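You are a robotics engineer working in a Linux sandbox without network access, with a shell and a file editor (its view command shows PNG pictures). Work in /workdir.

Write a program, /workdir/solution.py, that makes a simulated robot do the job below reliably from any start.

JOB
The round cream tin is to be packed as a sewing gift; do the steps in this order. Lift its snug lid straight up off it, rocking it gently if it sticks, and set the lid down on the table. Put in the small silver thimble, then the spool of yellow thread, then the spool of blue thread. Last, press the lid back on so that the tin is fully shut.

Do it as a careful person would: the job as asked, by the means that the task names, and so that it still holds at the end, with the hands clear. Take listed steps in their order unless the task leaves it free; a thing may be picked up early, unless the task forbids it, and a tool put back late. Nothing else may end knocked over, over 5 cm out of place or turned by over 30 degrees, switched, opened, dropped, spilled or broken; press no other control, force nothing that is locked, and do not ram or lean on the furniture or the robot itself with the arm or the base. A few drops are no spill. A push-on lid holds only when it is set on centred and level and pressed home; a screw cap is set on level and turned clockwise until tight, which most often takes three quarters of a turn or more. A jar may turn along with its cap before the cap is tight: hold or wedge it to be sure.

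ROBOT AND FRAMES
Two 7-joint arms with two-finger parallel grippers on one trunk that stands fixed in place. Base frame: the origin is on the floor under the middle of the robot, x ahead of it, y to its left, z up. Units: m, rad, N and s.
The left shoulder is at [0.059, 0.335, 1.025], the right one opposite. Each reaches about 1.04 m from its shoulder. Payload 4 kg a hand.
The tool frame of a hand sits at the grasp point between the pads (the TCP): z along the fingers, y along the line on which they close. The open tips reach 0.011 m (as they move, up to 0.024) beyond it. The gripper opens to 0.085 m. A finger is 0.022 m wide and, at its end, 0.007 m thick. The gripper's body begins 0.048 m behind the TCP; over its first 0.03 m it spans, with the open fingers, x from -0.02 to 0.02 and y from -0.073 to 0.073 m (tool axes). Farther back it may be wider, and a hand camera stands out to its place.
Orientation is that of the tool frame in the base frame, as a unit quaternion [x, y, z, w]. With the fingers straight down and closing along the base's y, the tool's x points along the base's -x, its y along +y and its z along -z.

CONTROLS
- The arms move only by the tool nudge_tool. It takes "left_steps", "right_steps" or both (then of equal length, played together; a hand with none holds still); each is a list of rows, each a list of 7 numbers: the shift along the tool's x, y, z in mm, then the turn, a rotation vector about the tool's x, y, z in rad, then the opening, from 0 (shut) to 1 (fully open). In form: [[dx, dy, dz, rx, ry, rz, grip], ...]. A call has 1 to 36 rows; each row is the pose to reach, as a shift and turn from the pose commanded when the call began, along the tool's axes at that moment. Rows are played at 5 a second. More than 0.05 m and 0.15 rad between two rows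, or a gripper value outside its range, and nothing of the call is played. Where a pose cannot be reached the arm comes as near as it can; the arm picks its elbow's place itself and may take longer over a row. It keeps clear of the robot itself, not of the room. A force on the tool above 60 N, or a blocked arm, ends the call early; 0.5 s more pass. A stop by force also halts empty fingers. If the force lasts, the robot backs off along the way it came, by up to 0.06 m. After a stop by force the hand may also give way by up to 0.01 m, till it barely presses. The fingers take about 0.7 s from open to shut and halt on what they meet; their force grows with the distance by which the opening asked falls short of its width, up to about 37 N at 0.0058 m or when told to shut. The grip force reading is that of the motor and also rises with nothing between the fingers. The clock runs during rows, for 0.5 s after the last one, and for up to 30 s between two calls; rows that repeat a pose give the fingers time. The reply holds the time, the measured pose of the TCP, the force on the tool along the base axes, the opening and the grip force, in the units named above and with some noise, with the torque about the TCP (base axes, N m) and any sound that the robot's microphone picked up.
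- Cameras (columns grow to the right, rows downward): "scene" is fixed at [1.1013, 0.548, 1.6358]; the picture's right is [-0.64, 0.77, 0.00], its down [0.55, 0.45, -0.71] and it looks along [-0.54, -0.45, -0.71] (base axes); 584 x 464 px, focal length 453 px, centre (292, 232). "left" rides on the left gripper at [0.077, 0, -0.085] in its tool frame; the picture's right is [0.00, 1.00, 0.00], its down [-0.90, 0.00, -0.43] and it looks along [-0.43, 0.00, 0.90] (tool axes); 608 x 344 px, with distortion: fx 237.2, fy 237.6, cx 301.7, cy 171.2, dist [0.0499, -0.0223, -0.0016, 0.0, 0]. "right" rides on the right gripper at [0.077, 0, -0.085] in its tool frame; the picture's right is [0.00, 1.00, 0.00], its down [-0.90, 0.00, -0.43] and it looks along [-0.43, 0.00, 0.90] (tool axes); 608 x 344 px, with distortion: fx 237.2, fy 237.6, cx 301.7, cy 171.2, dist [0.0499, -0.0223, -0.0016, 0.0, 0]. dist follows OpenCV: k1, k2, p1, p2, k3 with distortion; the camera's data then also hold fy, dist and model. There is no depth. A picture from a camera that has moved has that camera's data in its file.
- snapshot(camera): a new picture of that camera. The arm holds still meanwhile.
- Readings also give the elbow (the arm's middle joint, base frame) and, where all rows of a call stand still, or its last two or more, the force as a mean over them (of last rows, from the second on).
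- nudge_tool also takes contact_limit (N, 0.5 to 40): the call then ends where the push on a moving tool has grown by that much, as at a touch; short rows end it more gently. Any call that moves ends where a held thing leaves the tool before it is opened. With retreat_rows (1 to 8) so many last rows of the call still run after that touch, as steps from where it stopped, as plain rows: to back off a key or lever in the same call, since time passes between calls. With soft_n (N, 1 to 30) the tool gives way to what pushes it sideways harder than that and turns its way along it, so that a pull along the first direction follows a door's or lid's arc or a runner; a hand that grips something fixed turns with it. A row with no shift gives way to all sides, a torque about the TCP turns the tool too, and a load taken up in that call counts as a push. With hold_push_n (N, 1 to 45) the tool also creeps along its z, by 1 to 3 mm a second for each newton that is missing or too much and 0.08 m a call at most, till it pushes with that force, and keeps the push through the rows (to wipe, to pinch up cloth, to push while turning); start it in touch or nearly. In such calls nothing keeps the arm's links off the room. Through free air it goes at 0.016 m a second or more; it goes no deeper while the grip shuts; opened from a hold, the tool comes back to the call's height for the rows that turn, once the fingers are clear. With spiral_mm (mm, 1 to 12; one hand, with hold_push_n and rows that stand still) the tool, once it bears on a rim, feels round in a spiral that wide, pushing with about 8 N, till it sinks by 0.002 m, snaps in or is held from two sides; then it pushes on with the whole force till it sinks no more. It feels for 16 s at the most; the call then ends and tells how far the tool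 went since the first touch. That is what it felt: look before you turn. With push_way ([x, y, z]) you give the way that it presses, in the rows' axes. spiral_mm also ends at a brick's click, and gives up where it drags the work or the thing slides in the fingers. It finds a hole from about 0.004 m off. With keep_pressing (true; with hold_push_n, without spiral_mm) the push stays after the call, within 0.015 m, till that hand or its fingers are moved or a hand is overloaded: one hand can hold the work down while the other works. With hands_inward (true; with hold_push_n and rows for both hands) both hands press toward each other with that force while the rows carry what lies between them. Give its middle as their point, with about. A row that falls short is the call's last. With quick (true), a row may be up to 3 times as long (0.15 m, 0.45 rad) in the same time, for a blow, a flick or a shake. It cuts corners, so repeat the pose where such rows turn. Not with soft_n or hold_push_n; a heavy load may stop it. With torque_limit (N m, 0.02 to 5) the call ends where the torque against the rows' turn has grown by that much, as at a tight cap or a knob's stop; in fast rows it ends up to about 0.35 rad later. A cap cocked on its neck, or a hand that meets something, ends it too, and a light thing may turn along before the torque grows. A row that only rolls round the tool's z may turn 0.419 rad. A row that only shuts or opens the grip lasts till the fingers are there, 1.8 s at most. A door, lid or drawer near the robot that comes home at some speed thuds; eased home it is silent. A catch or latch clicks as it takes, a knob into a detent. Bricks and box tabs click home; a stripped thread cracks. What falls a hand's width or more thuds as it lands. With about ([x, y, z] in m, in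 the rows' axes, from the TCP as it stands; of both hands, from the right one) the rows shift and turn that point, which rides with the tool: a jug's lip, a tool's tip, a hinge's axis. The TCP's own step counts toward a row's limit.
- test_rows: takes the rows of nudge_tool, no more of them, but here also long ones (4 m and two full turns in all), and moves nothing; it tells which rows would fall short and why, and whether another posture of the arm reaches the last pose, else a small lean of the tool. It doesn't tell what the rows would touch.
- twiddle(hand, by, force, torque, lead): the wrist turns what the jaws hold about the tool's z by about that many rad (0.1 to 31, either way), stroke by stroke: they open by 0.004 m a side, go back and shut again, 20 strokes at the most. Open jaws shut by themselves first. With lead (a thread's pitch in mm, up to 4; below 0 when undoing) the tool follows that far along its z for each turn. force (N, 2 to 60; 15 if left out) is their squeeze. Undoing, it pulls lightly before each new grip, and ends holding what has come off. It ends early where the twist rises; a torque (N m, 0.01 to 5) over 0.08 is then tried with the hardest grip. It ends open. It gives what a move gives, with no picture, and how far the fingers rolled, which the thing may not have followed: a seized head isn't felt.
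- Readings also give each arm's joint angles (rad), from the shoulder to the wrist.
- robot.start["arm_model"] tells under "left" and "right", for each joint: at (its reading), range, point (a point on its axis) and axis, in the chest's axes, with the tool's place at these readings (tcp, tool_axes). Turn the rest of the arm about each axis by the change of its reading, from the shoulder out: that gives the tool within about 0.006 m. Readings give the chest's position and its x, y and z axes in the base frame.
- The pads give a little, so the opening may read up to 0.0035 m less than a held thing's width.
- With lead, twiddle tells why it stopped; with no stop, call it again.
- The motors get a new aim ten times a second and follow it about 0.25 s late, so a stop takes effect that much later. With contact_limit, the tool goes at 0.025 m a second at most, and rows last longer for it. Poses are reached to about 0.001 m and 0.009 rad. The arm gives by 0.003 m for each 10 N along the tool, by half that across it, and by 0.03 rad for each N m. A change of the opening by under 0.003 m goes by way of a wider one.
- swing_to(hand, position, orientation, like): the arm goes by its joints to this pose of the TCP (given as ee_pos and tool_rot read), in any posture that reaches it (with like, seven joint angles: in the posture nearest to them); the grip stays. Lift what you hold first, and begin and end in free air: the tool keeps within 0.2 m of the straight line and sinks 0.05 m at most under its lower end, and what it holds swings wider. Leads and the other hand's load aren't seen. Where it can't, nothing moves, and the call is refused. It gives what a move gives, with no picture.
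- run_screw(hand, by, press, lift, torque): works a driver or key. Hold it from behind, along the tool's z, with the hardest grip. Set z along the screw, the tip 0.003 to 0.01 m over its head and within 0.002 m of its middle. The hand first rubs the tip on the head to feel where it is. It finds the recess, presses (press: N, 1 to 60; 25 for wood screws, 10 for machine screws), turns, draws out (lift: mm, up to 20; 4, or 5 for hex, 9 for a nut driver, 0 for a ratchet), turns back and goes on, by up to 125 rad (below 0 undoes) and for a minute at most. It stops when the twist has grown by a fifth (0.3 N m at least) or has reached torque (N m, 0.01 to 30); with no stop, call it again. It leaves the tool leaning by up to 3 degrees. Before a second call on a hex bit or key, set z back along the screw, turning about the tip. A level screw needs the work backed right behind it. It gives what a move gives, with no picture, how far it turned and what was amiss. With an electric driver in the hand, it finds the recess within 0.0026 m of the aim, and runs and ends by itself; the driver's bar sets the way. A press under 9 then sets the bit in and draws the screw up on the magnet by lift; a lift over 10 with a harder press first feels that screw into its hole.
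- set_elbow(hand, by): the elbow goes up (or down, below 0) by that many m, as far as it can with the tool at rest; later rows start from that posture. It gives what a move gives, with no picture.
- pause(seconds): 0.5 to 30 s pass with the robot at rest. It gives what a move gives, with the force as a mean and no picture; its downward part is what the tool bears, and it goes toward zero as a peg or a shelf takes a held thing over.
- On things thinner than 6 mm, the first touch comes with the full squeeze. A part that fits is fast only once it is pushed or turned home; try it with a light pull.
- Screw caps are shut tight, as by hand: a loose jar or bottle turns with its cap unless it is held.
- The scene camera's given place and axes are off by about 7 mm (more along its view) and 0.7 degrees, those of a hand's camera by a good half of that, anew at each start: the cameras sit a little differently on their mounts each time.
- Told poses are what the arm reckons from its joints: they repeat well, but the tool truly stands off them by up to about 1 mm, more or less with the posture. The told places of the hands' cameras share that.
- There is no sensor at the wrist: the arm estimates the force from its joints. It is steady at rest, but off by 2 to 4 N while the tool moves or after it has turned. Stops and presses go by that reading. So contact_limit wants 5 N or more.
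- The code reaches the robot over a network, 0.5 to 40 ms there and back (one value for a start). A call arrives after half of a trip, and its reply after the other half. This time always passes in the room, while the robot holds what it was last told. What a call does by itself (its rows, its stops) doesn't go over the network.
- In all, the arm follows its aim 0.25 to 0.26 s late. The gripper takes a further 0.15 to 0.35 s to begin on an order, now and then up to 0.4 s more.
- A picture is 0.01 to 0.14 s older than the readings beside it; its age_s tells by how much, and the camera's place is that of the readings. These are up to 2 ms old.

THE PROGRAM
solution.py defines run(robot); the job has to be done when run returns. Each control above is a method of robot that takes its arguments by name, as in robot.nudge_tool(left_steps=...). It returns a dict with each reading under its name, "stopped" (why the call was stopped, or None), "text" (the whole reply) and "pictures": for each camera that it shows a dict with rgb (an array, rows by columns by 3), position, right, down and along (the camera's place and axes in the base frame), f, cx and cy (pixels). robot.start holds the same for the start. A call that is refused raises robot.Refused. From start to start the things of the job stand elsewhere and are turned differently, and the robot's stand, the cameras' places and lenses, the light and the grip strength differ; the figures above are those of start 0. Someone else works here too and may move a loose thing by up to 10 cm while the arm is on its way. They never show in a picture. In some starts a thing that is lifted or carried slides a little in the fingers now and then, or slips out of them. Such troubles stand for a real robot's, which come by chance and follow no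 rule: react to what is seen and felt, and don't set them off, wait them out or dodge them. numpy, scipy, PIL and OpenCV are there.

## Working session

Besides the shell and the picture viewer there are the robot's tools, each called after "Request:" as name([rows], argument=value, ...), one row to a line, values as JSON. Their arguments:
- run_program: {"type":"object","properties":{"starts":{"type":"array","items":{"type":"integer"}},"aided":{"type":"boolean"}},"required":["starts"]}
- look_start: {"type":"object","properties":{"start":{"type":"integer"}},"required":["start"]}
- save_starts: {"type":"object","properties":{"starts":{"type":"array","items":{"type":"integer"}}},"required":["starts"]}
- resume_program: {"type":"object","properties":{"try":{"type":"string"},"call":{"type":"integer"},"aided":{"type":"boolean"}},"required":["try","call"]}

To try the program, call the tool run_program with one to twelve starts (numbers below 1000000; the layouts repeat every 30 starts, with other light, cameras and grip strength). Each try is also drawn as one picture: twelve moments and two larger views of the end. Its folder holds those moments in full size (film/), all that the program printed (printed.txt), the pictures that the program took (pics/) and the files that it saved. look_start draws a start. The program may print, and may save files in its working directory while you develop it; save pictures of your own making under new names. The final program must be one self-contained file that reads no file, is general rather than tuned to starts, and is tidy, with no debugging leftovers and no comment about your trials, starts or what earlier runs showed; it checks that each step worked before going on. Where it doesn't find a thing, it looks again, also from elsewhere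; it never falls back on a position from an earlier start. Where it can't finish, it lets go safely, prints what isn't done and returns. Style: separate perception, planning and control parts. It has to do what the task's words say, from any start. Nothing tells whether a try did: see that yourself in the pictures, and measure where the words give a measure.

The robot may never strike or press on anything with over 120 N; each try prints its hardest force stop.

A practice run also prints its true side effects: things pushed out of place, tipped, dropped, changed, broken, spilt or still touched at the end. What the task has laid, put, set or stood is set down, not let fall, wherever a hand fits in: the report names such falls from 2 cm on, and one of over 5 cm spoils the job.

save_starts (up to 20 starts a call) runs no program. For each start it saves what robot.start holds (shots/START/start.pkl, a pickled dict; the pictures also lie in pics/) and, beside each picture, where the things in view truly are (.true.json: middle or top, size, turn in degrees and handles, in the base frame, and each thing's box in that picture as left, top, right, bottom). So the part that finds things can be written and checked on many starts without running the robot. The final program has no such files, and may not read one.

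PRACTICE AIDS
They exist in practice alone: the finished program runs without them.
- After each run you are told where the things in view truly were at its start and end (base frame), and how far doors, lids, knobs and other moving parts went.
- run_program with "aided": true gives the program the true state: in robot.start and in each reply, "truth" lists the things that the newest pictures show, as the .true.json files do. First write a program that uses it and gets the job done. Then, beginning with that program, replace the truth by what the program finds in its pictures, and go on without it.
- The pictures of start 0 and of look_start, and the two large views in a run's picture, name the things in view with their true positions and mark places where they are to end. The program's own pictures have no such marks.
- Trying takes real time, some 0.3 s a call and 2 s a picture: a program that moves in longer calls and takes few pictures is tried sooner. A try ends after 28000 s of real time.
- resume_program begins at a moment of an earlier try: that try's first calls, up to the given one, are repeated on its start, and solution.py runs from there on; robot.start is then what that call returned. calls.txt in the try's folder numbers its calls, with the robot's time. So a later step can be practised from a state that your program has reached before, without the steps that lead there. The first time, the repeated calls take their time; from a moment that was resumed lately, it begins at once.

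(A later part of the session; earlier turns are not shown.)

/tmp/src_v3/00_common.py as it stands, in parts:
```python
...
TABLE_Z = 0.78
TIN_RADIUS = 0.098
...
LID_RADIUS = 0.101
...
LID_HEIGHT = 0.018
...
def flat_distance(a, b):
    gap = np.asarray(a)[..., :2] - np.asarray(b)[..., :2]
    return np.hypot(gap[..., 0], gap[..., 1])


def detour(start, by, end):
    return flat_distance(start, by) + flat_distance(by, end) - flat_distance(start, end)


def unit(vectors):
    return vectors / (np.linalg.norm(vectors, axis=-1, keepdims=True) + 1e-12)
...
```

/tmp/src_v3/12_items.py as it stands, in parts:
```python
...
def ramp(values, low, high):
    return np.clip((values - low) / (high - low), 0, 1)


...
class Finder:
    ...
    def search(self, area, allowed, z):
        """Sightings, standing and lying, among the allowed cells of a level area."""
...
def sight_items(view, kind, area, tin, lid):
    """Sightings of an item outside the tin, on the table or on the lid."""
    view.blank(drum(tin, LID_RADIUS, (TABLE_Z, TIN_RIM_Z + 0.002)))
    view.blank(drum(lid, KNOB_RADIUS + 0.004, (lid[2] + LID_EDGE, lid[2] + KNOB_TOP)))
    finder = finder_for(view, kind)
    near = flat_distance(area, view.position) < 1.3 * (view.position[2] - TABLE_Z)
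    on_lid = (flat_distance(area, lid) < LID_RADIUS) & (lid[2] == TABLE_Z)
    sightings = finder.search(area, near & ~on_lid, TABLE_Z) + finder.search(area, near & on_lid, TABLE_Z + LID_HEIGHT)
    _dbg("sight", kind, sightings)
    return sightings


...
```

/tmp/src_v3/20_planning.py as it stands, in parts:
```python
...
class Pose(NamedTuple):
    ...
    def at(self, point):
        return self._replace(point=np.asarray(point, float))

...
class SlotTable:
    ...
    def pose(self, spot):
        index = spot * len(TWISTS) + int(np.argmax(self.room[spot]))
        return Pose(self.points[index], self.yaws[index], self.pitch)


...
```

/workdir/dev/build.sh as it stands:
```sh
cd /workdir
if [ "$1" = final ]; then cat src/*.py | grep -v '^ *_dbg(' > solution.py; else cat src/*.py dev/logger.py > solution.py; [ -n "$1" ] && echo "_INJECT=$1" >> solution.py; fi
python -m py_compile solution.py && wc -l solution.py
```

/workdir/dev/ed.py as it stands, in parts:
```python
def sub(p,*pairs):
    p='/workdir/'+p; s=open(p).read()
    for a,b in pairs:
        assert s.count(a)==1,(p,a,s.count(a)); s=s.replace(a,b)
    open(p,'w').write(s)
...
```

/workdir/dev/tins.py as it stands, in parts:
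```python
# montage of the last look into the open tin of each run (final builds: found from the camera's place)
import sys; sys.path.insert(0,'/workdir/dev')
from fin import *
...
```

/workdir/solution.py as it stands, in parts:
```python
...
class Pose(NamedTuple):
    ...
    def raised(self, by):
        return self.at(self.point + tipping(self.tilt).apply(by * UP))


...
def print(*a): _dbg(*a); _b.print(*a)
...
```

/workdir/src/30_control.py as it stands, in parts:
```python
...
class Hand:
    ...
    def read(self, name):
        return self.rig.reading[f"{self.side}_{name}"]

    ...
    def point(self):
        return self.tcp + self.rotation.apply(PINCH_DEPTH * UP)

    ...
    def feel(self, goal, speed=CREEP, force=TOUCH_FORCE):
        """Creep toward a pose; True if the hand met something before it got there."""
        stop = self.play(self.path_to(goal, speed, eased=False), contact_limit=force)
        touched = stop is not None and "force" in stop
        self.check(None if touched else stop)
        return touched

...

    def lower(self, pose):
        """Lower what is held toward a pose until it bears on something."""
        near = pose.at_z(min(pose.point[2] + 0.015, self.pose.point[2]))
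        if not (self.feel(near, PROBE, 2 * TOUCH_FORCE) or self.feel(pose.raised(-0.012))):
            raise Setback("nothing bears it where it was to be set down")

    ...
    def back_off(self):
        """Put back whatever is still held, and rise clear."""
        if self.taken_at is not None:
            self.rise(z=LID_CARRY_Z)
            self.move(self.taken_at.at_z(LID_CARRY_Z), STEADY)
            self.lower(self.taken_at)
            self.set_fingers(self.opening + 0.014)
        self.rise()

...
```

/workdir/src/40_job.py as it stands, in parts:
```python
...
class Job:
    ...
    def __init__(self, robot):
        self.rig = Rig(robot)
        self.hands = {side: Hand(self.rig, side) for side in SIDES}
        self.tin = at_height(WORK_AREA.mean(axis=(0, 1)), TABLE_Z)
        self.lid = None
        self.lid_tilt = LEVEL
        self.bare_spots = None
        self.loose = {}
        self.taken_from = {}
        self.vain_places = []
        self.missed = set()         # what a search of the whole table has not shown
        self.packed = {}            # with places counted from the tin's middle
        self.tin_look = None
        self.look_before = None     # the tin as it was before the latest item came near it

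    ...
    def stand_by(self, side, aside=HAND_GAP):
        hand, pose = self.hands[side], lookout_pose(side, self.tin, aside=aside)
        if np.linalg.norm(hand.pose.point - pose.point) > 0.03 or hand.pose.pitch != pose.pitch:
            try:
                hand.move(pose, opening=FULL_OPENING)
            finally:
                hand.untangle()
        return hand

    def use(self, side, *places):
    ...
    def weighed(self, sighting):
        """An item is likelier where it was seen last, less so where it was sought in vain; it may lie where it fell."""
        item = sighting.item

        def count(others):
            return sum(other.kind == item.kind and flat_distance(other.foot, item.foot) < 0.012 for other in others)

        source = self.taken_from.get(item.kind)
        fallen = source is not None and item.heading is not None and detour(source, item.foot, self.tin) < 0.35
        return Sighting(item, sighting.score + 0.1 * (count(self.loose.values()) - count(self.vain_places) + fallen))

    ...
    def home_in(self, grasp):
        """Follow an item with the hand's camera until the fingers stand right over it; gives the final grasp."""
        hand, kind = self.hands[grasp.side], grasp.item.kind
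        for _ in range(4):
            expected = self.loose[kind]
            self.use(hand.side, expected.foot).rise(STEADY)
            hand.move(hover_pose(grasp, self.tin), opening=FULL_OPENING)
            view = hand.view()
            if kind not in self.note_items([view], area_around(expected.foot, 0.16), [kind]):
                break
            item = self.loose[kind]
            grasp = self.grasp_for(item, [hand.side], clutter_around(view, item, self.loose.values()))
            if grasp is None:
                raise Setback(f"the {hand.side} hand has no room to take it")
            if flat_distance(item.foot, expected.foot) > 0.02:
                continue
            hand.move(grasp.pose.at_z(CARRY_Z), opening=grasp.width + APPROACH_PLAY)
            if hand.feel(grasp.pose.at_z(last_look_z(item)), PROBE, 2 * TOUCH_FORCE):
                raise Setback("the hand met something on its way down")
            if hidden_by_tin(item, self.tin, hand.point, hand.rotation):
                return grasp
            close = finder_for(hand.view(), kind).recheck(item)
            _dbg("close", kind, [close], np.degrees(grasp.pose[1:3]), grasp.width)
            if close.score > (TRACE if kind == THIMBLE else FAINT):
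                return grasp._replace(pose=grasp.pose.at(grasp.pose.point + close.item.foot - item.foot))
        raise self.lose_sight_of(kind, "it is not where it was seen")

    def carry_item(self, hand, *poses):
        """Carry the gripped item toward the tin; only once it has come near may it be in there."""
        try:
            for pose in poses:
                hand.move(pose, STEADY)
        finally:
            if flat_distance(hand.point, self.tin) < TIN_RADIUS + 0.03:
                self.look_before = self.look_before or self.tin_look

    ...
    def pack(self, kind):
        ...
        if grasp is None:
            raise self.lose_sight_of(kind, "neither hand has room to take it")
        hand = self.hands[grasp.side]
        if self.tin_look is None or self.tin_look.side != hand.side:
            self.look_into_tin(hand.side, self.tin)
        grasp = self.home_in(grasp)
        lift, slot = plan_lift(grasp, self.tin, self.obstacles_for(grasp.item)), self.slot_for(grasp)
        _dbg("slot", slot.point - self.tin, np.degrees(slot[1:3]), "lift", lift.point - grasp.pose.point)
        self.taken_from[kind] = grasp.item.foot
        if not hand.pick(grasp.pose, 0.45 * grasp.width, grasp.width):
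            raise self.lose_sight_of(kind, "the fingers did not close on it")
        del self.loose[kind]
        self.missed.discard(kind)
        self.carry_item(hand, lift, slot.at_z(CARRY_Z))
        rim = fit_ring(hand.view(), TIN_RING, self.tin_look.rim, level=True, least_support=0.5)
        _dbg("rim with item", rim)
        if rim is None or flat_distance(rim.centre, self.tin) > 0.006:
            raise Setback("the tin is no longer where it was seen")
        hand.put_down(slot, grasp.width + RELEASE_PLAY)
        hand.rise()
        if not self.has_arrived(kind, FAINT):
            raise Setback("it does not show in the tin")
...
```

```bash
cd /workdir && cat > /tmp/e4.py <<'E'
import sys; sys.path.insert(0,'/workdir/dev')
from ed import sub
sub('src/00_common.py',
('''def detour(start, by, end):
    return flat_distance(start, by) + flat_distance(by, end) - flat_distance(start, end)


''',''))
sub('src/12_items.py',
('''    on_lid = (flat_distance(area, lid) < LID_RADIUS) & (lid[2] == TABLE_Z)
    sightings = finder.search(area, near & ~on_lid, TABLE_Z) + finder.search(area, near & on_lid, TABLE_Z + LID_HEIGHT)
''','''    on_lid = (flat_distance(area, lid) < LID_RADIUS) & (lid[2] == TABLE_Z)
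    sightings = finder.search(area, near & on_lid, TABLE_Z + LID_HEIGHT)
    sightings += [sighting for sighting in finder.search(area, near & ~on_lid, TABLE_Z)
                  if flat_distance(sighting.item.foot, lid) > LID_RADIUS + 0.003]
'''))
sub('src/40_job.py',
('''        self.taken_from = {}
''','''        self.carried_to = {}        # where the hand was when it last held each item
'''),
('''        """An item is likelier where it was seen last, less so where it was sought in vain; it may lie where it fell."""
''','''        """An item is likelier where it was seen last or near where it fell, less so where it was sought in vain."""
'''),
('''        source = self.taken_from.get(item.kind)
        fallen = source is not None and item.heading is not None and detour(source, item.foot, self.tin) < 0.35
''','''        fallen = item.kind in self.carried_to and ramp(flat_distance(item.foot, self.carried_to[item.kind]), 0.4, 0.15)
'''),
('''                return grasp._replace(pose=grasp.pose.at(grasp.pose.point + close.item.foot - item.foot))
''','''                return grasp._replace(pose=grasp.pose.at(grasp.pose.point + close.item.foot - item.foot))
            self.vain_places.append(item)
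'''),
('''        finally:
            if flat_distance(hand.point, self.tin) < TIN_RADIUS + 0.03:
''','''        finally:
            self.carried_to[kind] = hand.point
            if flat_distance(hand.point, self.tin) < TIN_RADIUS + 0.03:
'''),
('def carry_item(self, hand, *poses):','def carry_item(self, kind, hand, *poses):'),
('self.carry_item(hand, lift','self.carry_item(kind, hand, lift'),
('''        self.taken_from[kind] = grasp.item.foot
''',''))
E
python /tmp/e4.py && sh dev/build.sh "{'move<carry_item<pack':[2,4,8,12],'item':(125,330),'seed':12}"; cat dev/score.py | head -30
```

```text
1785 solution.py
import sys,json,glob,numpy as np,re
# per run: last true places of the job's things (aided runs) and setbacks
for d in sorted(sum([glob.glob('/workdir/runs/%s*'%a) for a in sys.argv[1:]],[])):
    L=json.load(open(d+'/log.json')); tr=open(d+'/trace.txt').read()
    looks=[e for e in L if 'look_into_tin' in e['tag'] and e['truth']]
    s=''
    if looks:
        T=looks[-1]['truth']; tin=[t for t in T if t['name']=='button tin'][0]['centre']
        s=' '.join('%s/%d'%(t['name'][-5:],t['tilt']) for t in T if t['name'] in('thimble','thread spool') and np.hypot(*(np.array(t['centre'])-tin)[:2])<.095)
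    print(d.split('/')[-1],s,'|',tr.strip().split('\n')[-1][:40],'| setbacks',tr.count('Setback'))
```

Request:
run_program(starts=[21,0,7,10,11,13,16,19,22,26,28,8], aided=true)

```text
start 21: the program ran to its end; ended at 395 s after 207 calls; force stops 0; side effects: none; picture: runs/045_start21/film.png
truly, at the start (base frame, m): button tin middle [0.69, -0.05, 0.822], turned -90.0 degrees; thimble middle [0.751, 0.4, 0.791], turned 1.0 degrees; thread spool middle [0.715, -0.229, 0.801], turned 101.0 degrees; thread spool middle [0.683, -0.399, 0.801], turned 98.0 degrees; lid middle [0.69, -0.05, 0.868], turned -90.0 degrees
truly, at the end (base frame, m): button tin middle [0.69, -0.05, 0.822], turned -90.0 degrees; lid middle [0.69, -0.05, 0.868], turned -91.0 degrees; white dish middle [0.891, 0.21, 0.79], turned -90.0 degrees
truly, parts that move: chain-nose pliers grip turns from 21 (shut) to 0 (open) degrees: 20.8 at the start, 20.8 to 20.8 on the way, 20.8 at the end
Setback in 'put in the thimble': it slipped from the fingers.
Setback in 'put in the thimble': it slipped from the fingers.
Setback in 'put in the thimble': the left hand has no room to take it.
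Setback in 'put in the thimble': it slipped from the fingers.
Setback in 'put in the yellow spool': it slipped from the fingers.
Setback in 'put in the blue spool': it slipped from the fingers.
The tin is packed and shut.

start 0: the program ran to its end; ended at 383 s after 202 calls; force stops 0; side effects: none; picture: runs/045_start0/film.png
truly, at the start (base frame, m): button tin middle [0.64, 0.05, 0.822], turned -90.0 degrees; thimble middle [0.632, 0.497, 0.791], turned 113.0 degrees; thread spool middle [0.559, -0.256, 0.801], turned 123.0 degrees; thread spool middle [0.747, -0.409, 0.801], turned 54.0 degrees; lid middle [0.64, 0.05, 0.868], turned -90.0 degrees
truly, at the end (base frame, m): button tin middle [0.64, 0.05, 0.822], turned -90.0 degrees; lid middle [0.64, 0.05, 0.868], turned -90.0 degrees; white dish middle [0.84, 0.31, 0.79], turned -90.0 degrees
truly, parts that move: chain-nose pliers grip turns from 21 (shut) to 0 (open) degrees: 20.8 at the start, 20.8 to 20.8 on the way, 20.8 at the end; chain-nose pliers grip turns from 17 (shut) to 0 (open) degrees: 17 at the start, 17 to 17 on the way, 17 at the end; chain-nose pliers grip turns from 21 (shut) to 0 (open) degrees: 20.8 at the start, 20.8 to 20.8 on the way, 20.8 at the end; chain-nose pliers grip turns from 17 (shut) to 0 (open) degrees: 17 at the start, 17 to 17 on the way, 17 at the end
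Setback in 'put in the thimble': it slipped from the fingers.
Setback in 'put in the thimble': it slipped from the fingers.
Setback in 'put in the yellow spool': it slipped from the fingers.
Setback in 'put in the blue spool': it slipped from the fingers.
Setback in 'put in the blue spool': it slipped from the fingers.
Setback in 'put in the blue spool': it slipped from the fingers.
The tin is packed and shut.

start 7: the program ran to its end; ended at 325 s after 166 calls; force stops 0; side effects: none; picture: runs/045_start7/film.png
truly, at the start (base frame, m): button tin middle [0.64, 0.05, 0.822], turned -90.0 degrees; thimble middle [0.516, 0.407, 0.791], turned 3.0 degrees; thread spool middle [0.519, -0.088, 0.801], turned 92.0 degrees; thread spool middle [0.543, -0.282, 0.801], turned -121.0 degrees; lid middle [0.64, 0.05, 0.868], turned -90.0 degrees
truly, at the end (base frame, m): button tin middle [0.64, 0.05, 0.822], turned -90.0 degrees; lid middle [0.64, 0.05, 0.868], turned -90.0 degrees; white dish middle [0.84, 0.31, 0.79], turned -90.0 degrees
truly, parts that move: chain-nose pliers grip turns from 17 (shut) to 0 (open) degrees: 17 at the start, 17 to 17 on the way, 17 at the end
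Setback in 'put in the thimble': it slipped from the fingers.
Setback in 'put in the thimble': it slipped from the fingers.
Setback in 'put in the yellow spool': it slipped from the fingers.
Setback in 'put in the blue spool': it slipped from the fingers.
The tin is packed and shut.

start 10: the program ran to its end; ended at 326 s after 172 calls; force stops 0; side effects: none; picture: runs/045_start10/film.png
truly, at the start (base frame, m): button tin middle [0.64, 0.0, 0.822], turned -90.0 degrees; thimble middle [0.518, 0.428, 0.791], turned 93.0 degrees; thread spool middle [0.694, -0.148, 0.801], turned -156.0 degrees; thread spool middle [0.602, -0.293, 0.801], turned 36.0 degrees; lid middle [0.64, 0.0, 0.868], turned -90.0 degrees
truly, at the end (base frame, m): button tin middle [0.64, 0.0, 0.822], turned -90.0 degrees; lid middle [0.64, 0.0, 0.868], turned -92.0 degrees; white dish middle [0.84, 0.26, 0.79], turned -90.0 degrees
truly, parts that move: chain-nose pliers grip turns from 17 (shut) to 0 (open) degrees: 17 at the start, 17 to 17 on the way, 17 at the end
Setback in 'put in the thimble': it slipped from the fingers.
Setback in 'put in the thimble': it slipped from the fingers.
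Setback in 'put in the yellow spool': it slipped from the fingers.
Setback in 'put in the blue spool': it slipped from the fingers.
The tin is packed and shut.

start 11: the program ran to its end; ended at 344 s after 179 calls; force stops 0; side effects: none; picture: runs/045_start11/film.png
truly, at the start (base frame, m): button tin middle [0.64, 0.05, 0.822], turned -90.0 degrees; thimble middle [0.532, 0.459, 0.791], turned -128.0 degrees; thread spool middle [0.54, -0.283, 0.801], turned -130.0 degrees; thread spool middle [0.709, -0.173, 0.801], turned -87.0 degrees; lid middle [0.64, 0.05, 0.868], turned -90.0 degrees
truly, at the end (base frame, m): button tin middle [0.64, 0.05, 0.822], turned -90.0 degrees; lid middle [0.64, 0.05, 0.868], turned -90.0 degrees; white dish middle [0.84, 0.31, 0.79], turned -90.0 degrees
truly, parts that move: chain-nose pliers grip turns from 17 (shut) to 0 (open) degrees: 17 at the start, 17 to 17 on the way, 17 at the end
Setback in 'put in the thimble': it slipped from the fingers.
Setback in 'put in the thimble': it slipped from the fingers.
Setback in 'put in the yellow spool': it slipped from the fingers.
Setback in 'put in the blue spool': it slipped from the fingers.
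The tin is packed and shut.

start 13: the program ran to its end; ended at 503 s after 264 calls; force stops 0; side effects: thread spool on the floor; picture: runs/045_start13/film.png
truly, at the start (base frame, m): button tin middle [0.64, 0.05, 0.822], turned -90.0 degrees; thimble middle [0.594, 0.476, 0.791], turned -166.0 degrees; thread spool middle [0.616, -0.091, 0.801], turned -32.0 degrees; thread spool middle [0.554, -0.124, 0.801], turned -42.0 degrees; lid middle [0.64, 0.05, 0.868], turned -90.0 degrees
truly, at the end (base frame, m): button tin middle [0.64, 0.05, 0.822], turned -90.0 degrees; thimble middle [0.626, 0.059, 0.792], turned 22.0 degrees; thread spool middle [0.554, -0.124, 0.801], turned -42.0 degrees; lid middle [0.632, 0.344, 0.797], turned -63.0 degrees; button middle [0.605, 0.09, 0.786], turned 42.0 degrees; button middle [0.65, 0.1, 0.786], turned -90.0 degrees; button middle [0.67, 0.0, 0.786], turned 9.0 degrees; white dish middle [0.84, 0.31, 0.79], turned -90.0 degrees; button middle [0.685, 0.08, 0.786], turned -57.0 degrees; button middle [0.695, 0.04, 0.786], turned -24.0 degrees
Setback in 'put in the thimble': it slipped from the fingers.
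Setback in 'put in the thimble': it slipped from the fingers.
Setback in 'put in the yellow spool': it slipped from the fingers.
Setback in 'put in the yellow spool': not in sight: yellow spool.
Setback in 'put in the yellow spool': not in sight: yellow spool.
Setback in 'put in the yellow spool': not in sight: yellow spool.
Setback in 'put in the yellow spool': not in sight: yellow spool.
Setback in 'put in the yellow spool': not in sight: yellow spool.
Setback in 'put in the yellow spool': not in sight: yellow spool.
Not done: put in the yellow spool, put in the blue spool, press the lid on.

start 16: the program ran to its end; ended at 329 s after 169 calls; force stops 0; side effects: none; picture: runs/045_start16/film.png
truly, at the start (base frame, m): button tin middle [0.49, 0.05, 0.822], turned -90.0 degrees; thimble middle [0.425, 0.392, 0.791], turned 133.0 degrees; thread spool middle [0.547, -0.111, 0.801], turned -19.0 degrees; thread spool middle [0.472, -0.412, 0.801], turned -54.0 degrees; lid middle [0.49, 0.05, 0.868], turned -90.0 degrees
truly, at the end (base frame, m): button tin middle [0.49, 0.05, 0.822], turned -90.0 degrees; thimble middle [0.438, 0.04, 0.795], turned -2.0 degrees; thread spool middle [0.49, 0.048, 0.798], turned 116.0 degrees; thread spool middle [0.474, 0.004, 0.805], turned -121.0 degrees; lid middle [0.49, 0.05, 0.868], turned -90.0 degrees; white dish middle [0.69, 0.31, 0.79], turned -90.0 degrees; button middle [0.535, 0.08, 0.786], turned -57.0 degrees; button middle [0.545, 0.04, 0.786], turned -24.0 degrees
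truly, parts that move: chain-nose pliers grip turns from 21 (shut) to 0 (open) degrees: 20.8 at the start, 20.8 to 20.8 on the way, 20.8 at the end; chain-nose pliers grip turns from 17 (shut) to 0 (open) degrees: 17 at the start, 17 to 17 on the way, 17 at the end
Setback in 'put in the thimble': it slipped from the fingers.
Setback in 'put in the thimble': it slipped from the fingers.
Setback in 'put in the yellow spool': it slipped from the fingers.
Setback in 'put in the blue spool': it slipped from the fingers.
The tin is packed and shut.

start 19: the program ran to its end; ended at 396 s after 171 calls; force stops 0; side effects: thimble was dropped, not set down; thimble was let fall 11 cm into its place; picture: runs/045_start19/film.png
truly, at the start (base frame, m): button tin middle [0.64, 0.0, 0.822], turned -90.0 degrees; thimble middle [0.584, 0.385, 0.791], turned 161.0 degrees; thread spool middle [0.715, -0.39, 0.801], turned -99.0 degrees; thread spool middle [0.535, -0.408, 0.801], turned -49.0 degrees; lid middle [0.64, 0.0, 0.868], turned -90.0 degrees
truly, at the end (base frame, m): button tin middle [0.64, 0.0, 0.822], turned -90.0 degrees; thimble middle [0.771, 0.052, 0.791], turned 164.0 degrees; thread spool middle [0.715, -0.39, 0.801], turned -99.0 degrees; thread spool middle [0.535, -0.408, 0.801], turned -49.0 degrees; lid middle [0.632, -0.244, 0.797], turned -111.0 degrees; button middle [0.605, 0.04, 0.786], turned 42.0 degrees; button middle [0.65, 0.05, 0.786], turned -90.0 degrees; button middle [0.67, -0.05, 0.786], turned 9.0 degrees; white dish middle [0.84, 0.26, 0.79], turned -90.0 degrees; button middle [0.685, 0.03, 0.786], turned -57.0 degrees; button middle [0.695, -0.01, 0.786], turned -24.0 degrees
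truly, parts that move: chain-nose pliers grip turns from 17 (shut) to 0 (open) degrees: 17 at the start, 17 to 17 on the way, 17 at the end
Setback in 'put in the thimble': it slipped from the fingers.
Setback in 'put in the thimble': the fingers did not close on it.
Setback in 'put in the thimble': it is not where it was seen.
Setback in 'put in the thimble': it slipped from the fingers.
Setback in 'put in the thimble': it is not where it was seen.
Setback in 'put in the thimble': not in sight: thimble.
Setback in 'put in the thimble': it is not where it was seen.
Not done: put in the thimble, put in the yellow spool, put in the blue spool, press the lid on.

start 22: the program ran to its end; ended at 453 s after 246 calls; force stops 0; side effects: thread spool on the floor; picture: runs/045_start22/film.png
truly, at the start (base frame, m): button tin middle [0.69, -0.15, 0.822], turned -90.0 degrees; thimble middle [0.639, 0.311, 0.791], turned -89.0 degrees; thread spool middle [0.679, -0.308, 0.801], turned 13.0 degrees; thread spool middle [0.736, -0.303, 0.801], turned 147.0 degrees; lid middle [0.69, -0.15, 0.868], turned -90.0 degrees
truly, at the end (base frame, m): button tin middle [0.69, -0.15, 0.822], turned -90.0 degrees; thimble middle [0.709, -0.159, 0.792], turned 65.0 degrees; thread spool middle [-0.062, -0.488, 0.014], turned -75.0 degrees; thread spool middle [0.736, -0.303, 0.801], turned 147.0 degrees; lid middle [0.69, -0.474, 0.797], turned -120.0 degrees; button middle [0.655, -0.11, 0.786], turned 42.0 degrees; button middle [0.7, -0.1, 0.786], turned -90.0 degrees; button middle [0.72, -0.2, 0.786], turned 9.0 degrees; button middle [0.735, -0.12, 0.786], turned -57.0 degrees; white dish middle [0.89, 0.11, 0.79], turned -90.0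 degrees; button middle [0.745, -0.16, 0.786], turned -24.0 degrees
truly, parts that move: chain-nose pliers grip turns from 21 (shut) to 0 (open) degrees: 20.8 at the start, 20.8 to 20.8 on the way, 20.8 at the end; chain-nose pliers grip turns from 17 (shut) to 0 (open) degrees: 17 at the start, 17 to 17 on the way, 17 at the end
Setback in 'put in the thimble': it slipped from the fingers.
Setback in 'put in the thimble': it slipped from the fingers.
Setback in 'put in the yellow spool': it slipped from the fingers.
Setback in 'put in the yellow spool': not in sight: yellow spool.
Setback in 'put in the yellow spool': not in sight: yellow spool.
Setback in 'put in the yellow spool': not in sight: yellow spool.
Setback in 'put in the yellow spool': not in sight: yellow spool.
Setback in 'put in the yellow spool': not in sight: yellow spool.
Setback in 'put in the yellow spool': not in sight: yellow spool.
Not done: put in the yellow spool, put in the blue spool, press the lid on.

start 26: the program ran to its end; ended at 195 s after 84 calls; force stops 0; side effects: thimble was dropped, not set down; thimble was let fall 12 cm into its place; picture: runs/045_start26/film.png
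truly, at the start (base frame, m): button tin middle [0.64, 0.05, 0.822], turned -90.0 degrees; thimble middle [0.688, 0.495, 0.791], turned 17.0 degrees; thread spool middle [0.691, -0.154, 0.801], turned 39.0 degrees; thread spool middle [0.581, -0.29, 0.801], turned 133.0 degrees; lid middle [0.64, 0.05, 0.868], turned -90.0 degrees
truly, at the end (base frame, m): button tin middle [0.64, 0.05, 0.822], turned -90.0 degrees; thread spool middle [0.691, -0.154, 0.801], turned 39.0 degrees; thread spool middle [0.581, -0.29, 0.801], turned 133.0 degrees; lid middle [0.625, 0.354, 0.797], turned -62.0 degrees; button middle [0.605, 0.09, 0.786], turned 42.0 degrees; button middle [0.65, 0.1, 0.786], turned -90.0 degrees; white dish middle [0.84, 0.31, 0.79], turned -90.0 degrees; button middle [0.685, 0.08, 0.786], turned -57.0 degrees; button middle [0.695, 0.04, 0.786], turned -24.0 degrees
Setback in 'put in the thimble': it slipped from the fingers.
Setback in 'put in the thimble': the left hand has no room to take it.
Setback in 'put in the thimble': neither hand has room to take it.
Setback in 'put in the thimble': the left hand has no room to take it.
Setback in 'put in the thimble': neither hand has room to take it.
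Setback in 'put in the thimble': neither hand has room to take it.
Setback in 'put in the thimble': it is not where it was seen.
Not done: put in the thimble, put in the yellow spool, put in the blue spool, press the lid on.

start 28: the program ran to its end; ended at 313 s after 166 calls; force stops 0; side effects: none; picture: runs/045_start28/film.png
truly, at the start (base frame, m): button tin middle [0.64, 0.05, 0.822], turned -90.0 degrees; thimble middle [0.651, 0.49, 0.791], turned -139.0 degrees; thread spool middle [0.71, -0.115, 0.801], turned 55.0 degrees; thread spool middle [0.695, -0.301, 0.801], turned 123.0 degrees
truly, at the end (base frame, m): button tin middle [0.64, 0.05, 0.822], turned -90.0 degrees; lid middle [0.64, 0.05, 0.868], turned -90.0 degrees; white dish middle [0.84, 0.31, 0.79], turned -90.0 degrees
truly, parts that move: chain-nose pliers grip turns from 17 (shut) to 0 (open) degrees: 17 at the start, 17 to 17 on the way, 17 at the end; chain-nose pliers grip turns from 21 (shut) to 0 (open) degrees: 20.8 at the start, 20.8 to 20.8 on the way, 20.8 at the end; chain-nose pliers grip turns from 17 (shut) to 0 (open) degrees: 17 at the start, 17 to 17 on the way, 17 at the end
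Setback in 'put in the thimble': it slipped from the fingers.
Setback in 'put in the thimble': it slipped from the fingers.
Setback in 'put in the yellow spool': it slipped from the fingers.
Setback in 'put in the blue spool': it slipped from the fingers.
The tin is packed and shut.

start 8: the program ran to its end; ended at 330 s after 149 calls; force stops 0; side effects: thimble on the floor; picture: runs/045_start8/film.png
truly, at the start (base frame, m): button tin middle [0.64, 0.0, 0.822], turned -90.0 degrees; thimble middle [0.658, 0.383, 0.791], turned -156.0 degrees; thread spool middle [0.636, -0.262, 0.801], turned 42.0 degrees; thread spool middle [0.519, -0.157, 0.801], turned -80.0 degrees; lid middle [0.64, 0.0, 0.868], turned -90.0 degrees
truly, at the end (base frame, m): button tin middle [0.64, 0.0, 0.822], turned -90.0 degrees; thread spool middle [0.636, -0.262, 0.801], turned 42.0 degrees; thread spool middle [0.519, -0.157, 0.801], turned -80.0 degrees; lid middle [0.638, -0.431, 0.797], turned -130.0 degrees; button middle [0.605, 0.04, 0.786], turned 42.0 degrees; button middle [0.65, 0.05, 0.786], turned -90.0 degrees; button middle [0.67, -0.05, 0.786], turned 9.0 degrees; white dish middle [0.84, 0.26, 0.79], turned -90.0 degrees; button middle [0.685, 0.03, 0.786], turned -57.0 degrees; button middle [0.695, -0.01, 0.786], turned -24.0 degrees
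truly, parts that move: chain-nose pliers grip turns from 21 (shut) to 0 (open) degrees: 20.8 at the start, 20.8 to 20.8 on the way, 20.8 at the end
Setback in 'put in the thimble': the fingers did not close on it.
Setback in 'put in the thimble': it slipped from the fingers.
Setback in 'put in the thimble': it slipped from the fingers.
Setback in 'put in the thimble': it is not where it was seen.
Setback in 'put in the thimble': not in sight: thimble.
Setback in 'put in the thimble': it is not where it was seen.
Setback in 'put in the thimble': it is not where it was seen.
Not done: put in the thimble, put in the yellow spool, put in the blue spool, press the lid on.
```

```bash
cd /workdir && T() { sed -n '/INJECT/,$p' runs/$1/trace.txt | grep -v -E "snap|sight (yellow|blue)|stand_by|ring open" | sed -E 's/F \[[^]]*\] //; s/q7 [0-9.]+//' | cut -c1-150; }; T 045_start26 | head -22; echo; T 045_start19 | head -48; echo; grep -B14 -m1 "did not close" runs/045_start8/trace.txt | grep -v -E "snap|sight (yellow|blue)" | sed -E 's/F \[[^]]*\] //; s/q7 [0-9.]+//' | cut -c1-150
```

```text
INJECT drop at 236
  #35 62.0  move<carry_item<pack L [0.6508, 0.2576, 0.9309] o 0.0  the held thing left the tool   thimble[0.741, 0.115, 0.788]/96
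Setback in 'put in the thimble': it slipped from the fingers.
sight thimble [0.742, 0.115]L5.2=0.45 [0.703, 0.601]L5.5=0.43
sight thimble [0.609, -0.66]L1.6=0.24 [0.506, -0.652]L4.6=0.23
  #40 73.0 cpu4.9 move<look_down_on<look_into_tin L [0.6395, 0.0484, 0.9531] o 0.0853    
  #42 80.4  move<home_in<pack L [0.7409, 0.1146, 0.9303] o 0.0853 q7 -0.89   
sight thimble [0.74, 0.113]L5.1=0.56 [0.828, 0.15]=0.42
Setback in 'put in the thimble': the left hand has no room to take it.
Setback in 'put in the thimble': neither hand has room to take it.
sight thimble [0.742, 0.115]L5.1=0.46 [0.702, 0.601]L5.5=0.36
sight thimble [0.609, -0.661]L1.6=0.23 [0.635, -0.636]L2.4=0.22
  #47 97.2 cpu5.5 move<look_down_on<look_into_tin L [0.6394, 0.0482, 0.9539] o 0.0853    
  #49 104.4  move<home_in<pack L [0.7405, 0.1156, 0.9305] o 0.0853 q7 -0.864   
sight thimble [0.74, 0.113]L5.2=0.56 [0.707, 0.273]L3.9=0.40
Setback in 'put in the thimble': the left hand has no room to take it.
Setback in 'put in the thimble': neither hand has room to take it.
sight thimble [0.743, 0.115]L5.1=0.43 [0.7, 0.598]L5.5=0.34
sight thimble [0.636, -0.638]L2.5=0.23 [0.609, -0.661]L1.6=0.23
  #54 120.1 cpu5.5 move<overviews<scan_table L [0.5377, 0.2082, 1.0633] o 0.0853    
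sight thimble [0.504, 0.575]L1.5=0.36 [0.883, 0.162]L1.5=0.35
  #57 127.9  move<overviews<scan_table R [0.5368, -0.1114, 1.0631] o 0.0853    

INJECT drop at 146
  #39 69.7  move<carry_item<pack L [0.6282, 0.1522, 0.9317] o 0.0  the held thing left the tool   thimble[0.763, 0.121, 0.788]/96
Setback in 'put in the thimble': it slipped from the fingers.
sight thimble [0.424, 0.654]L0.0=0.36 [0.756, 0.121]L1.5=0.29
sight thimble [0.489, -0.043]=0.33 [0.499, -0.177]=0.23
  #44 82.5 cpu6.2 move<overviews<scan_table L [0.5368, 0.1587, 1.0627] o 0.0853    
sight thimble [0.487, 0.449]L0.0=0.35 [0.5, -0.169]=0.28
  #47 88.6  move<overviews<scan_table R [0.5368, -0.1605, 1.063] o 0.085    
sight thimble [0.621, -0.129]L4.6=0.28 [0.499, -0.295]=0.21
  #50 95.8  move<overviews<scan_table L [0.6563, 0.3592, 1.0637] o 0.0853    
sight thimble [0.757, 0.12]L1.4=0.57 [0.956, 0.254]L1.8=0.32
  #52 101.3 cpu2.6 move<look_down_on<look_into_tin L [0.64, -0.0009, 0.9534] o 0.0853    
  #54 105.5  move<home_in<pack L [0.7562, 0.1217, 0.9315] o 0.0853    
sight thimble [0.762, 0.12]L1.4=0.65 [0.882, 0.109]L2.0=0.15
  #56 109.2 cpu1.5 move<home_in<pack L [0.7629, 0.1275, 0.9298] o 0.0385    
  #57 113.5  feel<home_in<pack L [0.7629, 0.1276, 0.8344] o 0.0385    
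close thimble [0.762, 0.12]L1.4=0.57 [ 87.3644 -28.    ] 0.018
slot [-0.036 -0.036  0.021] [ 40.7856 -28.    ] lift [0.   0.   0.12]
  #59 115.6  feel<pick<pack L [0.7639, 0.1271, 0.8099] o 0.0385    
  #60 116.9  set_fingers<pick<pack L [0.7662, 0.1283, 0.8174] o 0.0     thimble[0.766, 0.114, 0.788]/96
  #61 118.7  set_fingers<pick<pack L [0.7663, 0.1286, 0.8166] o 0.0389     thimble[0.764, 0.114, 0.788]/96
Setback in 'put in the thimble': the fingers did not close on it.
  #62 122.0  move<rise<back_off L [0.7631, 0.1268, 0.9296] o 0.0389    
sight thimble [0.425, 0.655]L0.0=0.36 [0.506, 0.525]L4.7=0.26
sight thimble [0.489, -0.042]=0.27 [0.498, -0.185]L4.6=0.26
  #66 133.6 cpu5.2 move<overviews<scan_table L [0.537, 0.159, 1.0631] o 0.085    
sight thimble [0.487, 0.442]L-0.0=0.40 [0.756, 0.112]L1.6=0.29
  #68 137.9 cpu2.1 move<look_down_on<look_into_tin L [0.6406, -0.0, 0.9539] o 0.085    
  #70 144.3  move<home_in<pack L [0.4854, 0.4423, 0.93] o 0.085    
sight thimble [0.534, 0.591]=0.29 [0.507, 0.529]L4.7=0.23
Setback in 'put in the thimble': it is not where it was seen.
sight thimble [0.425, 0.655]L0.0=0.34 [0.757, 0.113]L1.6=0.30
sight thimble [0.498, -0.141]=0.26 [0.498, -0.185]L4.6=0.25
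  #75 159.8 cpu5.9 move<overviews<scan_table L [0.5363, 0.1592, 1.063] o 0.085    
sight thimble [0.486, 0.45]L-0.0=0.39 [0.756, 0.112]L1.5=0.30
  #78 166.3  move<overviews<scan_table R [0.536, -0.1606, 1.0632] o 0.085    
sight thimble [0.477, -0.439]L3.0=0.39 [0.621, -0.129]L4.6=0.22
  #81 173.3  move<overviews<scan_table L [0.656, 0.3591, 1.0628] o 0.085    
sight thimble [0.758, 0.113]L1.5=0.51 [0.957, 0.255]L1.8=0.46
  #83 179.4 cpu3.1 move<look_down_on<look_into_tin L [0.6398, -0.0003, 0.9537] o 0.085    
  #85 183.4  move<home_in<pack L [0.7568, 0.1146, 0.9315] o 0.085    
sight thimble [0.763, 0.113]L1.5=0.64 [0.728, 0.066]=0.27
  #87 186.9 cpu1.6 move<home_in<pack L [0.7624, 0.1175, 0.9304] o 0.0382    
  #88 191.3  feel<home_in<pack L [0.7624, 0.1168, 0.835] o 0.0382    
close thimble [0.763, 0.114]L1.5=0.49 [ 95.615 -14.   ] 0.018
slot [-0.036  -0.036   0.0194] [ 40.7615 -14.    ] lift [0.     0.     0.1216]
  #90 193.4  feel<pick<pack L [0.7632, 0.1179, 0.8089] o 0.0382    
  #91 194.5  set_fingers<pick<pack L [0.7633, 0.1179, 0.8089] o 0.018     thimble[0.765, 0.115, 0.788]/96

  #27 47.8  move<look_down_on<look_into_tin L [0.6379, -0.001, 0.9537] o 0.0853    
ring open tin c[0.6408, 0.0, 0.8657] s[0.004, 0.022] sup0.86
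  #29 50.8  move<home_in<pack L [0.6615, 0.3829, 0.9303] o 0.0853     button[0.65, 0.05, 0.786]/0 button[0.605, 0.04, 0.786]/0 button[0.685, 0.03, 0.7
sight thimble [0.66, 0.382]=0.69 [0.612, 0.524]L4.7=0.26
  #31 54.2 cpu1.0 move<home_in<pack L [0.6591, 0.3823, 0.9302] o 0.0377     spool[1.03, 0.26, 0.801]/0
  #32 58.5  feel<home_in<pack L [0.6586, 0.3822, 0.8348] o 0.0377    
close thimble [0.659, 0.383]=0.81 [19.6917  0.    ] 0.018
slot [ 0.009 -0.027  0.018] [133.6055   0.    ] lift [0.    0.    0.123]
  #34 60.4  feel<pick<pack L [0.6588, 0.3826, 0.8199] o 0.0377  stopped in row 5 (left hand): TOUCH  
Setback in 'put in the thimble': the fingers did not close on it.
```

```bash
cd /workdir && grep -h "feel<pick" runs/0[1-4]*/trace.txt | wc -l; grep "feel<pick.*TOUCH" runs/0[1-4]*/trace.txt | cut -c1-170; grep -h "feel<home_in.*TOUCH" runs/0[1-4]*/trace.txt | cut -c1-150;  grep -h "feel<lower<put_down" runs/04[45]*/trace.txt | grep TOUCH | sed -E 's/.*[LR] \[[^,]*, [^,]*, ([0-9.]+)\].* o ([0-9.]+).*/\1 \2/' | awk '{printf "%.3f %.3f\n",$1,$2}' | sort | uniq -c | sort -k2 | awk '{printf "%s×%s/%s ",$1,$2,$3}'
```

```text
620
runs/020_start118/trace.txt:  #87 149.7  feel<pick<_collect L [0.5663, 0.1871, 0.8185] F [0.2, 1.0, 1.7] o 0.0387 q7 -1.018 stopped in row 18 (left hand): TOUCH   thimble
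runs/020_start127/trace.txt:  #49 86.0  feel<pick<_collect L [0.5718, 0.2088, 0.8163] F [0.9, -0.3, 0.5] o 0.0431 q7 -1.89 stopped in row 12 (left hand): TOUCH  
runs/020_start128/trace.txt:  #29 47.1  feel<pick<_collect L [0.6238, 0.4286, 0.8185] F [-1.2, 0.7, 2.8] o 0.0383 q7 2.578 stopped in row 14 (left hand): TOUCH   thimble[
runs/020_start129/trace.txt:  #68 113.5  feel<pick<_collect L [0.8421, 0.2795, 0.8153] F [-0.2, 0.5, -0.2] o 0.0384 q7 -0.552 stopped in row 6 (left hand): TOUCH   thimbl
runs/020_start129/trace.txt:  #83 142.3  feel<pick<_collect L [0.8406, 0.2922, 0.8158] F [-0.6, 0.3, 1.9] o 0.0377 q7 -0.639 stopped in row 6 (left hand): TOUCH   thimble
runs/020_start129/trace.txt:  #98 171.6  feel<pick<_collect L [0.8381, 0.2861, 0.8169] F [1.0, -0.1, 1.9] o 0.0381 q7 -0.948 stopped in row 6 (left hand): TOUCH   thimble
runs/020_start129/trace.txt:  #113 200.8  feel<pick<_collect L [0.8429, 0.2787, 0.814] F [0.2, 1.2, 1.8] o 0.0381 q7 -0.841 stopped in row 6 (left hand): TOUCH   thimble[
runs/045_start8/trace.txt:  #34 60.4  feel<pick<pack L [0.6588, 0.3826, 0.8199] F [1.2, -3.1, 1.6] o 0.0377 q7 2.906 stopped in row 5 (left hand): TOUCH  
1×0.809/0.018 1×0.810/0.018 1×0.811/0.016 2×0.811/0.018 6×0.812/0.016 3×0.812/0.017 1×0.812/0.018 1×0.812/0.022 1×0.812/0.023 1×0.813/0.016 3×0.813/0.017 1×0.815/0.016 1×0.816/0.016 1×0.816/0.017 2×0.816/0.027 1×0.817/0.027 7×0.818/0.027 1×0.823/0.020 7×0.823/0.021 3×0.824/0.021 2×0.825/0.020 2×0.825/0.021 3×0.826/0.021 1×0.827/0.020 2×0.827/0.021 1×0.828/0.020 1×0.831/0.021 
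```

```bash
cd /workdir && cat > /tmp/e5.py <<'E'
import sys; sys.path.insert(0,'/workdir/dev')
from ed import sub
sub('src/30_control.py',
('''    def lower(self, pose):
        """Lower what is held toward a pose until it bears on something."""
''','''    def lower(self, pose, beyond=0.012):
        """Lower what is held to a pose, or beyond it, until it bears on something."""
'''),
('self.feel(pose.raised(-0.012))','self.feel(pose.raised(-beyond))'),
('self.lower(self.taken_at)','self.lower(self.taken_at, beyond=self.taken_at.point[2] - TABLE_Z)'))
E
python /tmp/e5.py && sh dev/build.sh final && awk 'length>120' solution.py; grep -nE '_dbg|_INJECT|truth' solution.py; diff /tmp/solution_v3.py solution.py; python - <<'E'
import ast,re
s=open('/workdir/solution.py').read(); t=ast.parse(s)
names=[n.name for n in ast.walk(t) if isinstance(n,(ast.FunctionDef,ast.ClassDef))]+[x.id for n in t.body if isinstance(n,ast.Assign) for tg in n.targets for x in ast.walk(tg) if isinstance(x,ast.Name)]
print('unused:',[n for n in names if len(re.findall(r'\b'+n+r'\b',s))<2])
E
```

```text
1704 solution.py
97,100d96
< def detour(start, by, end):
<     return flat_distance(start, by) + flat_distance(by, end) - flat_distance(start, end)
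< 
< 
660c656,658
<     sightings = finder.search(area, near & ~on_lid, TABLE_Z) + finder.search(area, near & on_lid, TABLE_Z + LID_HEIGHT)
---
>     sightings = finder.search(area, near & on_lid, TABLE_Z + LID_HEIGHT)
>     sightings += [sighting for sighting in finder.search(area, near & ~on_lid, TABLE_Z)
>                   if flat_distance(sighting.item.foot, lid) > LID_RADIUS + 0.003]
1191a1190,1191
>                 if "contact_limit" not in options:
>                     self.rig.act("pause", seconds=0.7)      # stopped at speed, the hand overshoots before it settles
1240,1241c1240,1241
<     def lower(self, pose):
<         """Lower what is held toward a pose until it bears on something."""
---
>     def lower(self, pose, beyond=0.012):
>         """Lower what is held to a pose, or beyond it, until it bears on something."""
1243c1243
<         if not (self.feel(near, PROBE, 2 * TOUCH_FORCE) or self.feel(pose.raised(-0.012))):
---
>         if not (self.feel(near, PROBE, 2 * TOUCH_FORCE) or self.feel(pose.raised(-beyond))):
1267c1267
<             self.lower(self.taken_at)
---
>             self.lower(self.taken_at, beyond=self.taken_at.point[2] - TABLE_Z)
1300c1300
<         self.taken_from = {}
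---
>         self.carried_to = {}        # where the hand was when it last held each item
1305c1305
<         self.look_before = None     # the tin as it was before the item in hand was taken
---
>         self.look_before = None     # the tin as it was before the latest item came near it
1392c1392
<         """An item is likelier where it was seen last, less so where it was sought in vain; it may lie where it fell."""
---
>         """An item is likelier where it was seen last or near where it fell, less so where it was sought in vain."""
1398,1399c1398
<         source = self.taken_from.get(item.kind)
<         fallen = source is not None and item.heading is not None and detour(source, item.foot, self.tin) < 0.35
---
>         fallen = item.kind in self.carried_to and ramp(flat_distance(item.foot, self.carried_to[item.kind]), 0.4, 0.15)
1616a1616
>             self.vain_places.append(item)
1618a1619,1631
>     def carry_item(self, kind, hand, *poses):
>         """Carry the gripped item toward the tin; only once it has come near may it be in there."""
>         try:
>             for pose in poses:
>                 hand.move(pose, STEADY)
>         finally:
>             self.carried_to[kind] = hand.point
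>             if flat_distance(hand.point, self.tin) < TIN_RADIUS + 0.03:
>                 self.look_before = self.look_before or self.tin_look
> 
>     def is_plainly_outside(self, kind):
>         return kind in self.note_items(next(self.overviews()), WORK_AREA, ())
> 
1629,1630c1642,1644
<         if self.look_before and self.has_arrived(kind, self.least_score(kind, in_tin=True)):
<             return
---
>         if self.look_before and not self.is_plainly_outside(kind):
>             if self.has_arrived(kind, self.least_score(kind, in_tin=True)):
>                 return
1644d1657
<         self.taken_from[kind] = grasp.item.foot
1649,1651c1662
<         self.look_before = self.look_before or self.tin_look
<         hand.move(lift, STEADY)
<         hand.move(slot.at_z(CARRY_Z), STEADY)
---
>         self.carry_item(kind, hand, lift, slot.at_z(CARRY_Z))
unused: []
```

```bash
cd /workdir && cp solution.py /tmp/solution_v4.py && wc solution.py && grep -n "_dbg\|truth\|open(" solution.py; ls; ls runs 2>/dev/null | tail -5
```

```text
 1704  8987 79911 solution.py
__pycache__
all.py
dev
pics
runs
shots
solution.py
src
start0
v
045_start22
045_start26
045_start28
045_start7
045_start8
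```

Request:
run_program(starts=[600])

```text
start 600: the program ran to its end; ended at 199 s after 108 calls; force stops 0; side effects: none; picture: runs/046_start600/film.png
truly, at the start (base frame, m): button tin middle [0.64, 0.05, 0.822], turned -90.0 degrees; thimble middle [0.632, 0.497, 0.791], turned 113.0 degrees; thread spool middle [0.559, -0.256, 0.801], turned 123.0 degrees; thread spool middle [0.747, -0.409, 0.801], turned 54.0 degrees; lid middle [0.64, 0.05, 0.868], turned -90.0 degrees
truly, at the end (base frame, m): button tin middle [0.64, 0.05, 0.822], turned -90.0 degrees; lid middle [0.64, 0.05, 0.868], turned -88.0 degrees; white dish middle [0.84, 0.31, 0.79], turned -90.0 degrees
truly, parts that move: chain-nose pliers grip turns from 21 (shut) to 0 (open) degrees: 20.8 at the start, 20.8 to 20.8 on the way, 20.8 at the end; chain-nose pliers grip turns from 21 (shut) to 0 (open) degrees: 20.8 at the start, 20.8 to 20.8 on the way, 20.8 at the end; chain-nose pliers grip turns from 17 (shut) to 0 (open) degrees: 17 at the start, 17 to 17 on the way, 17 at the end
The tin is packed and shut.
```

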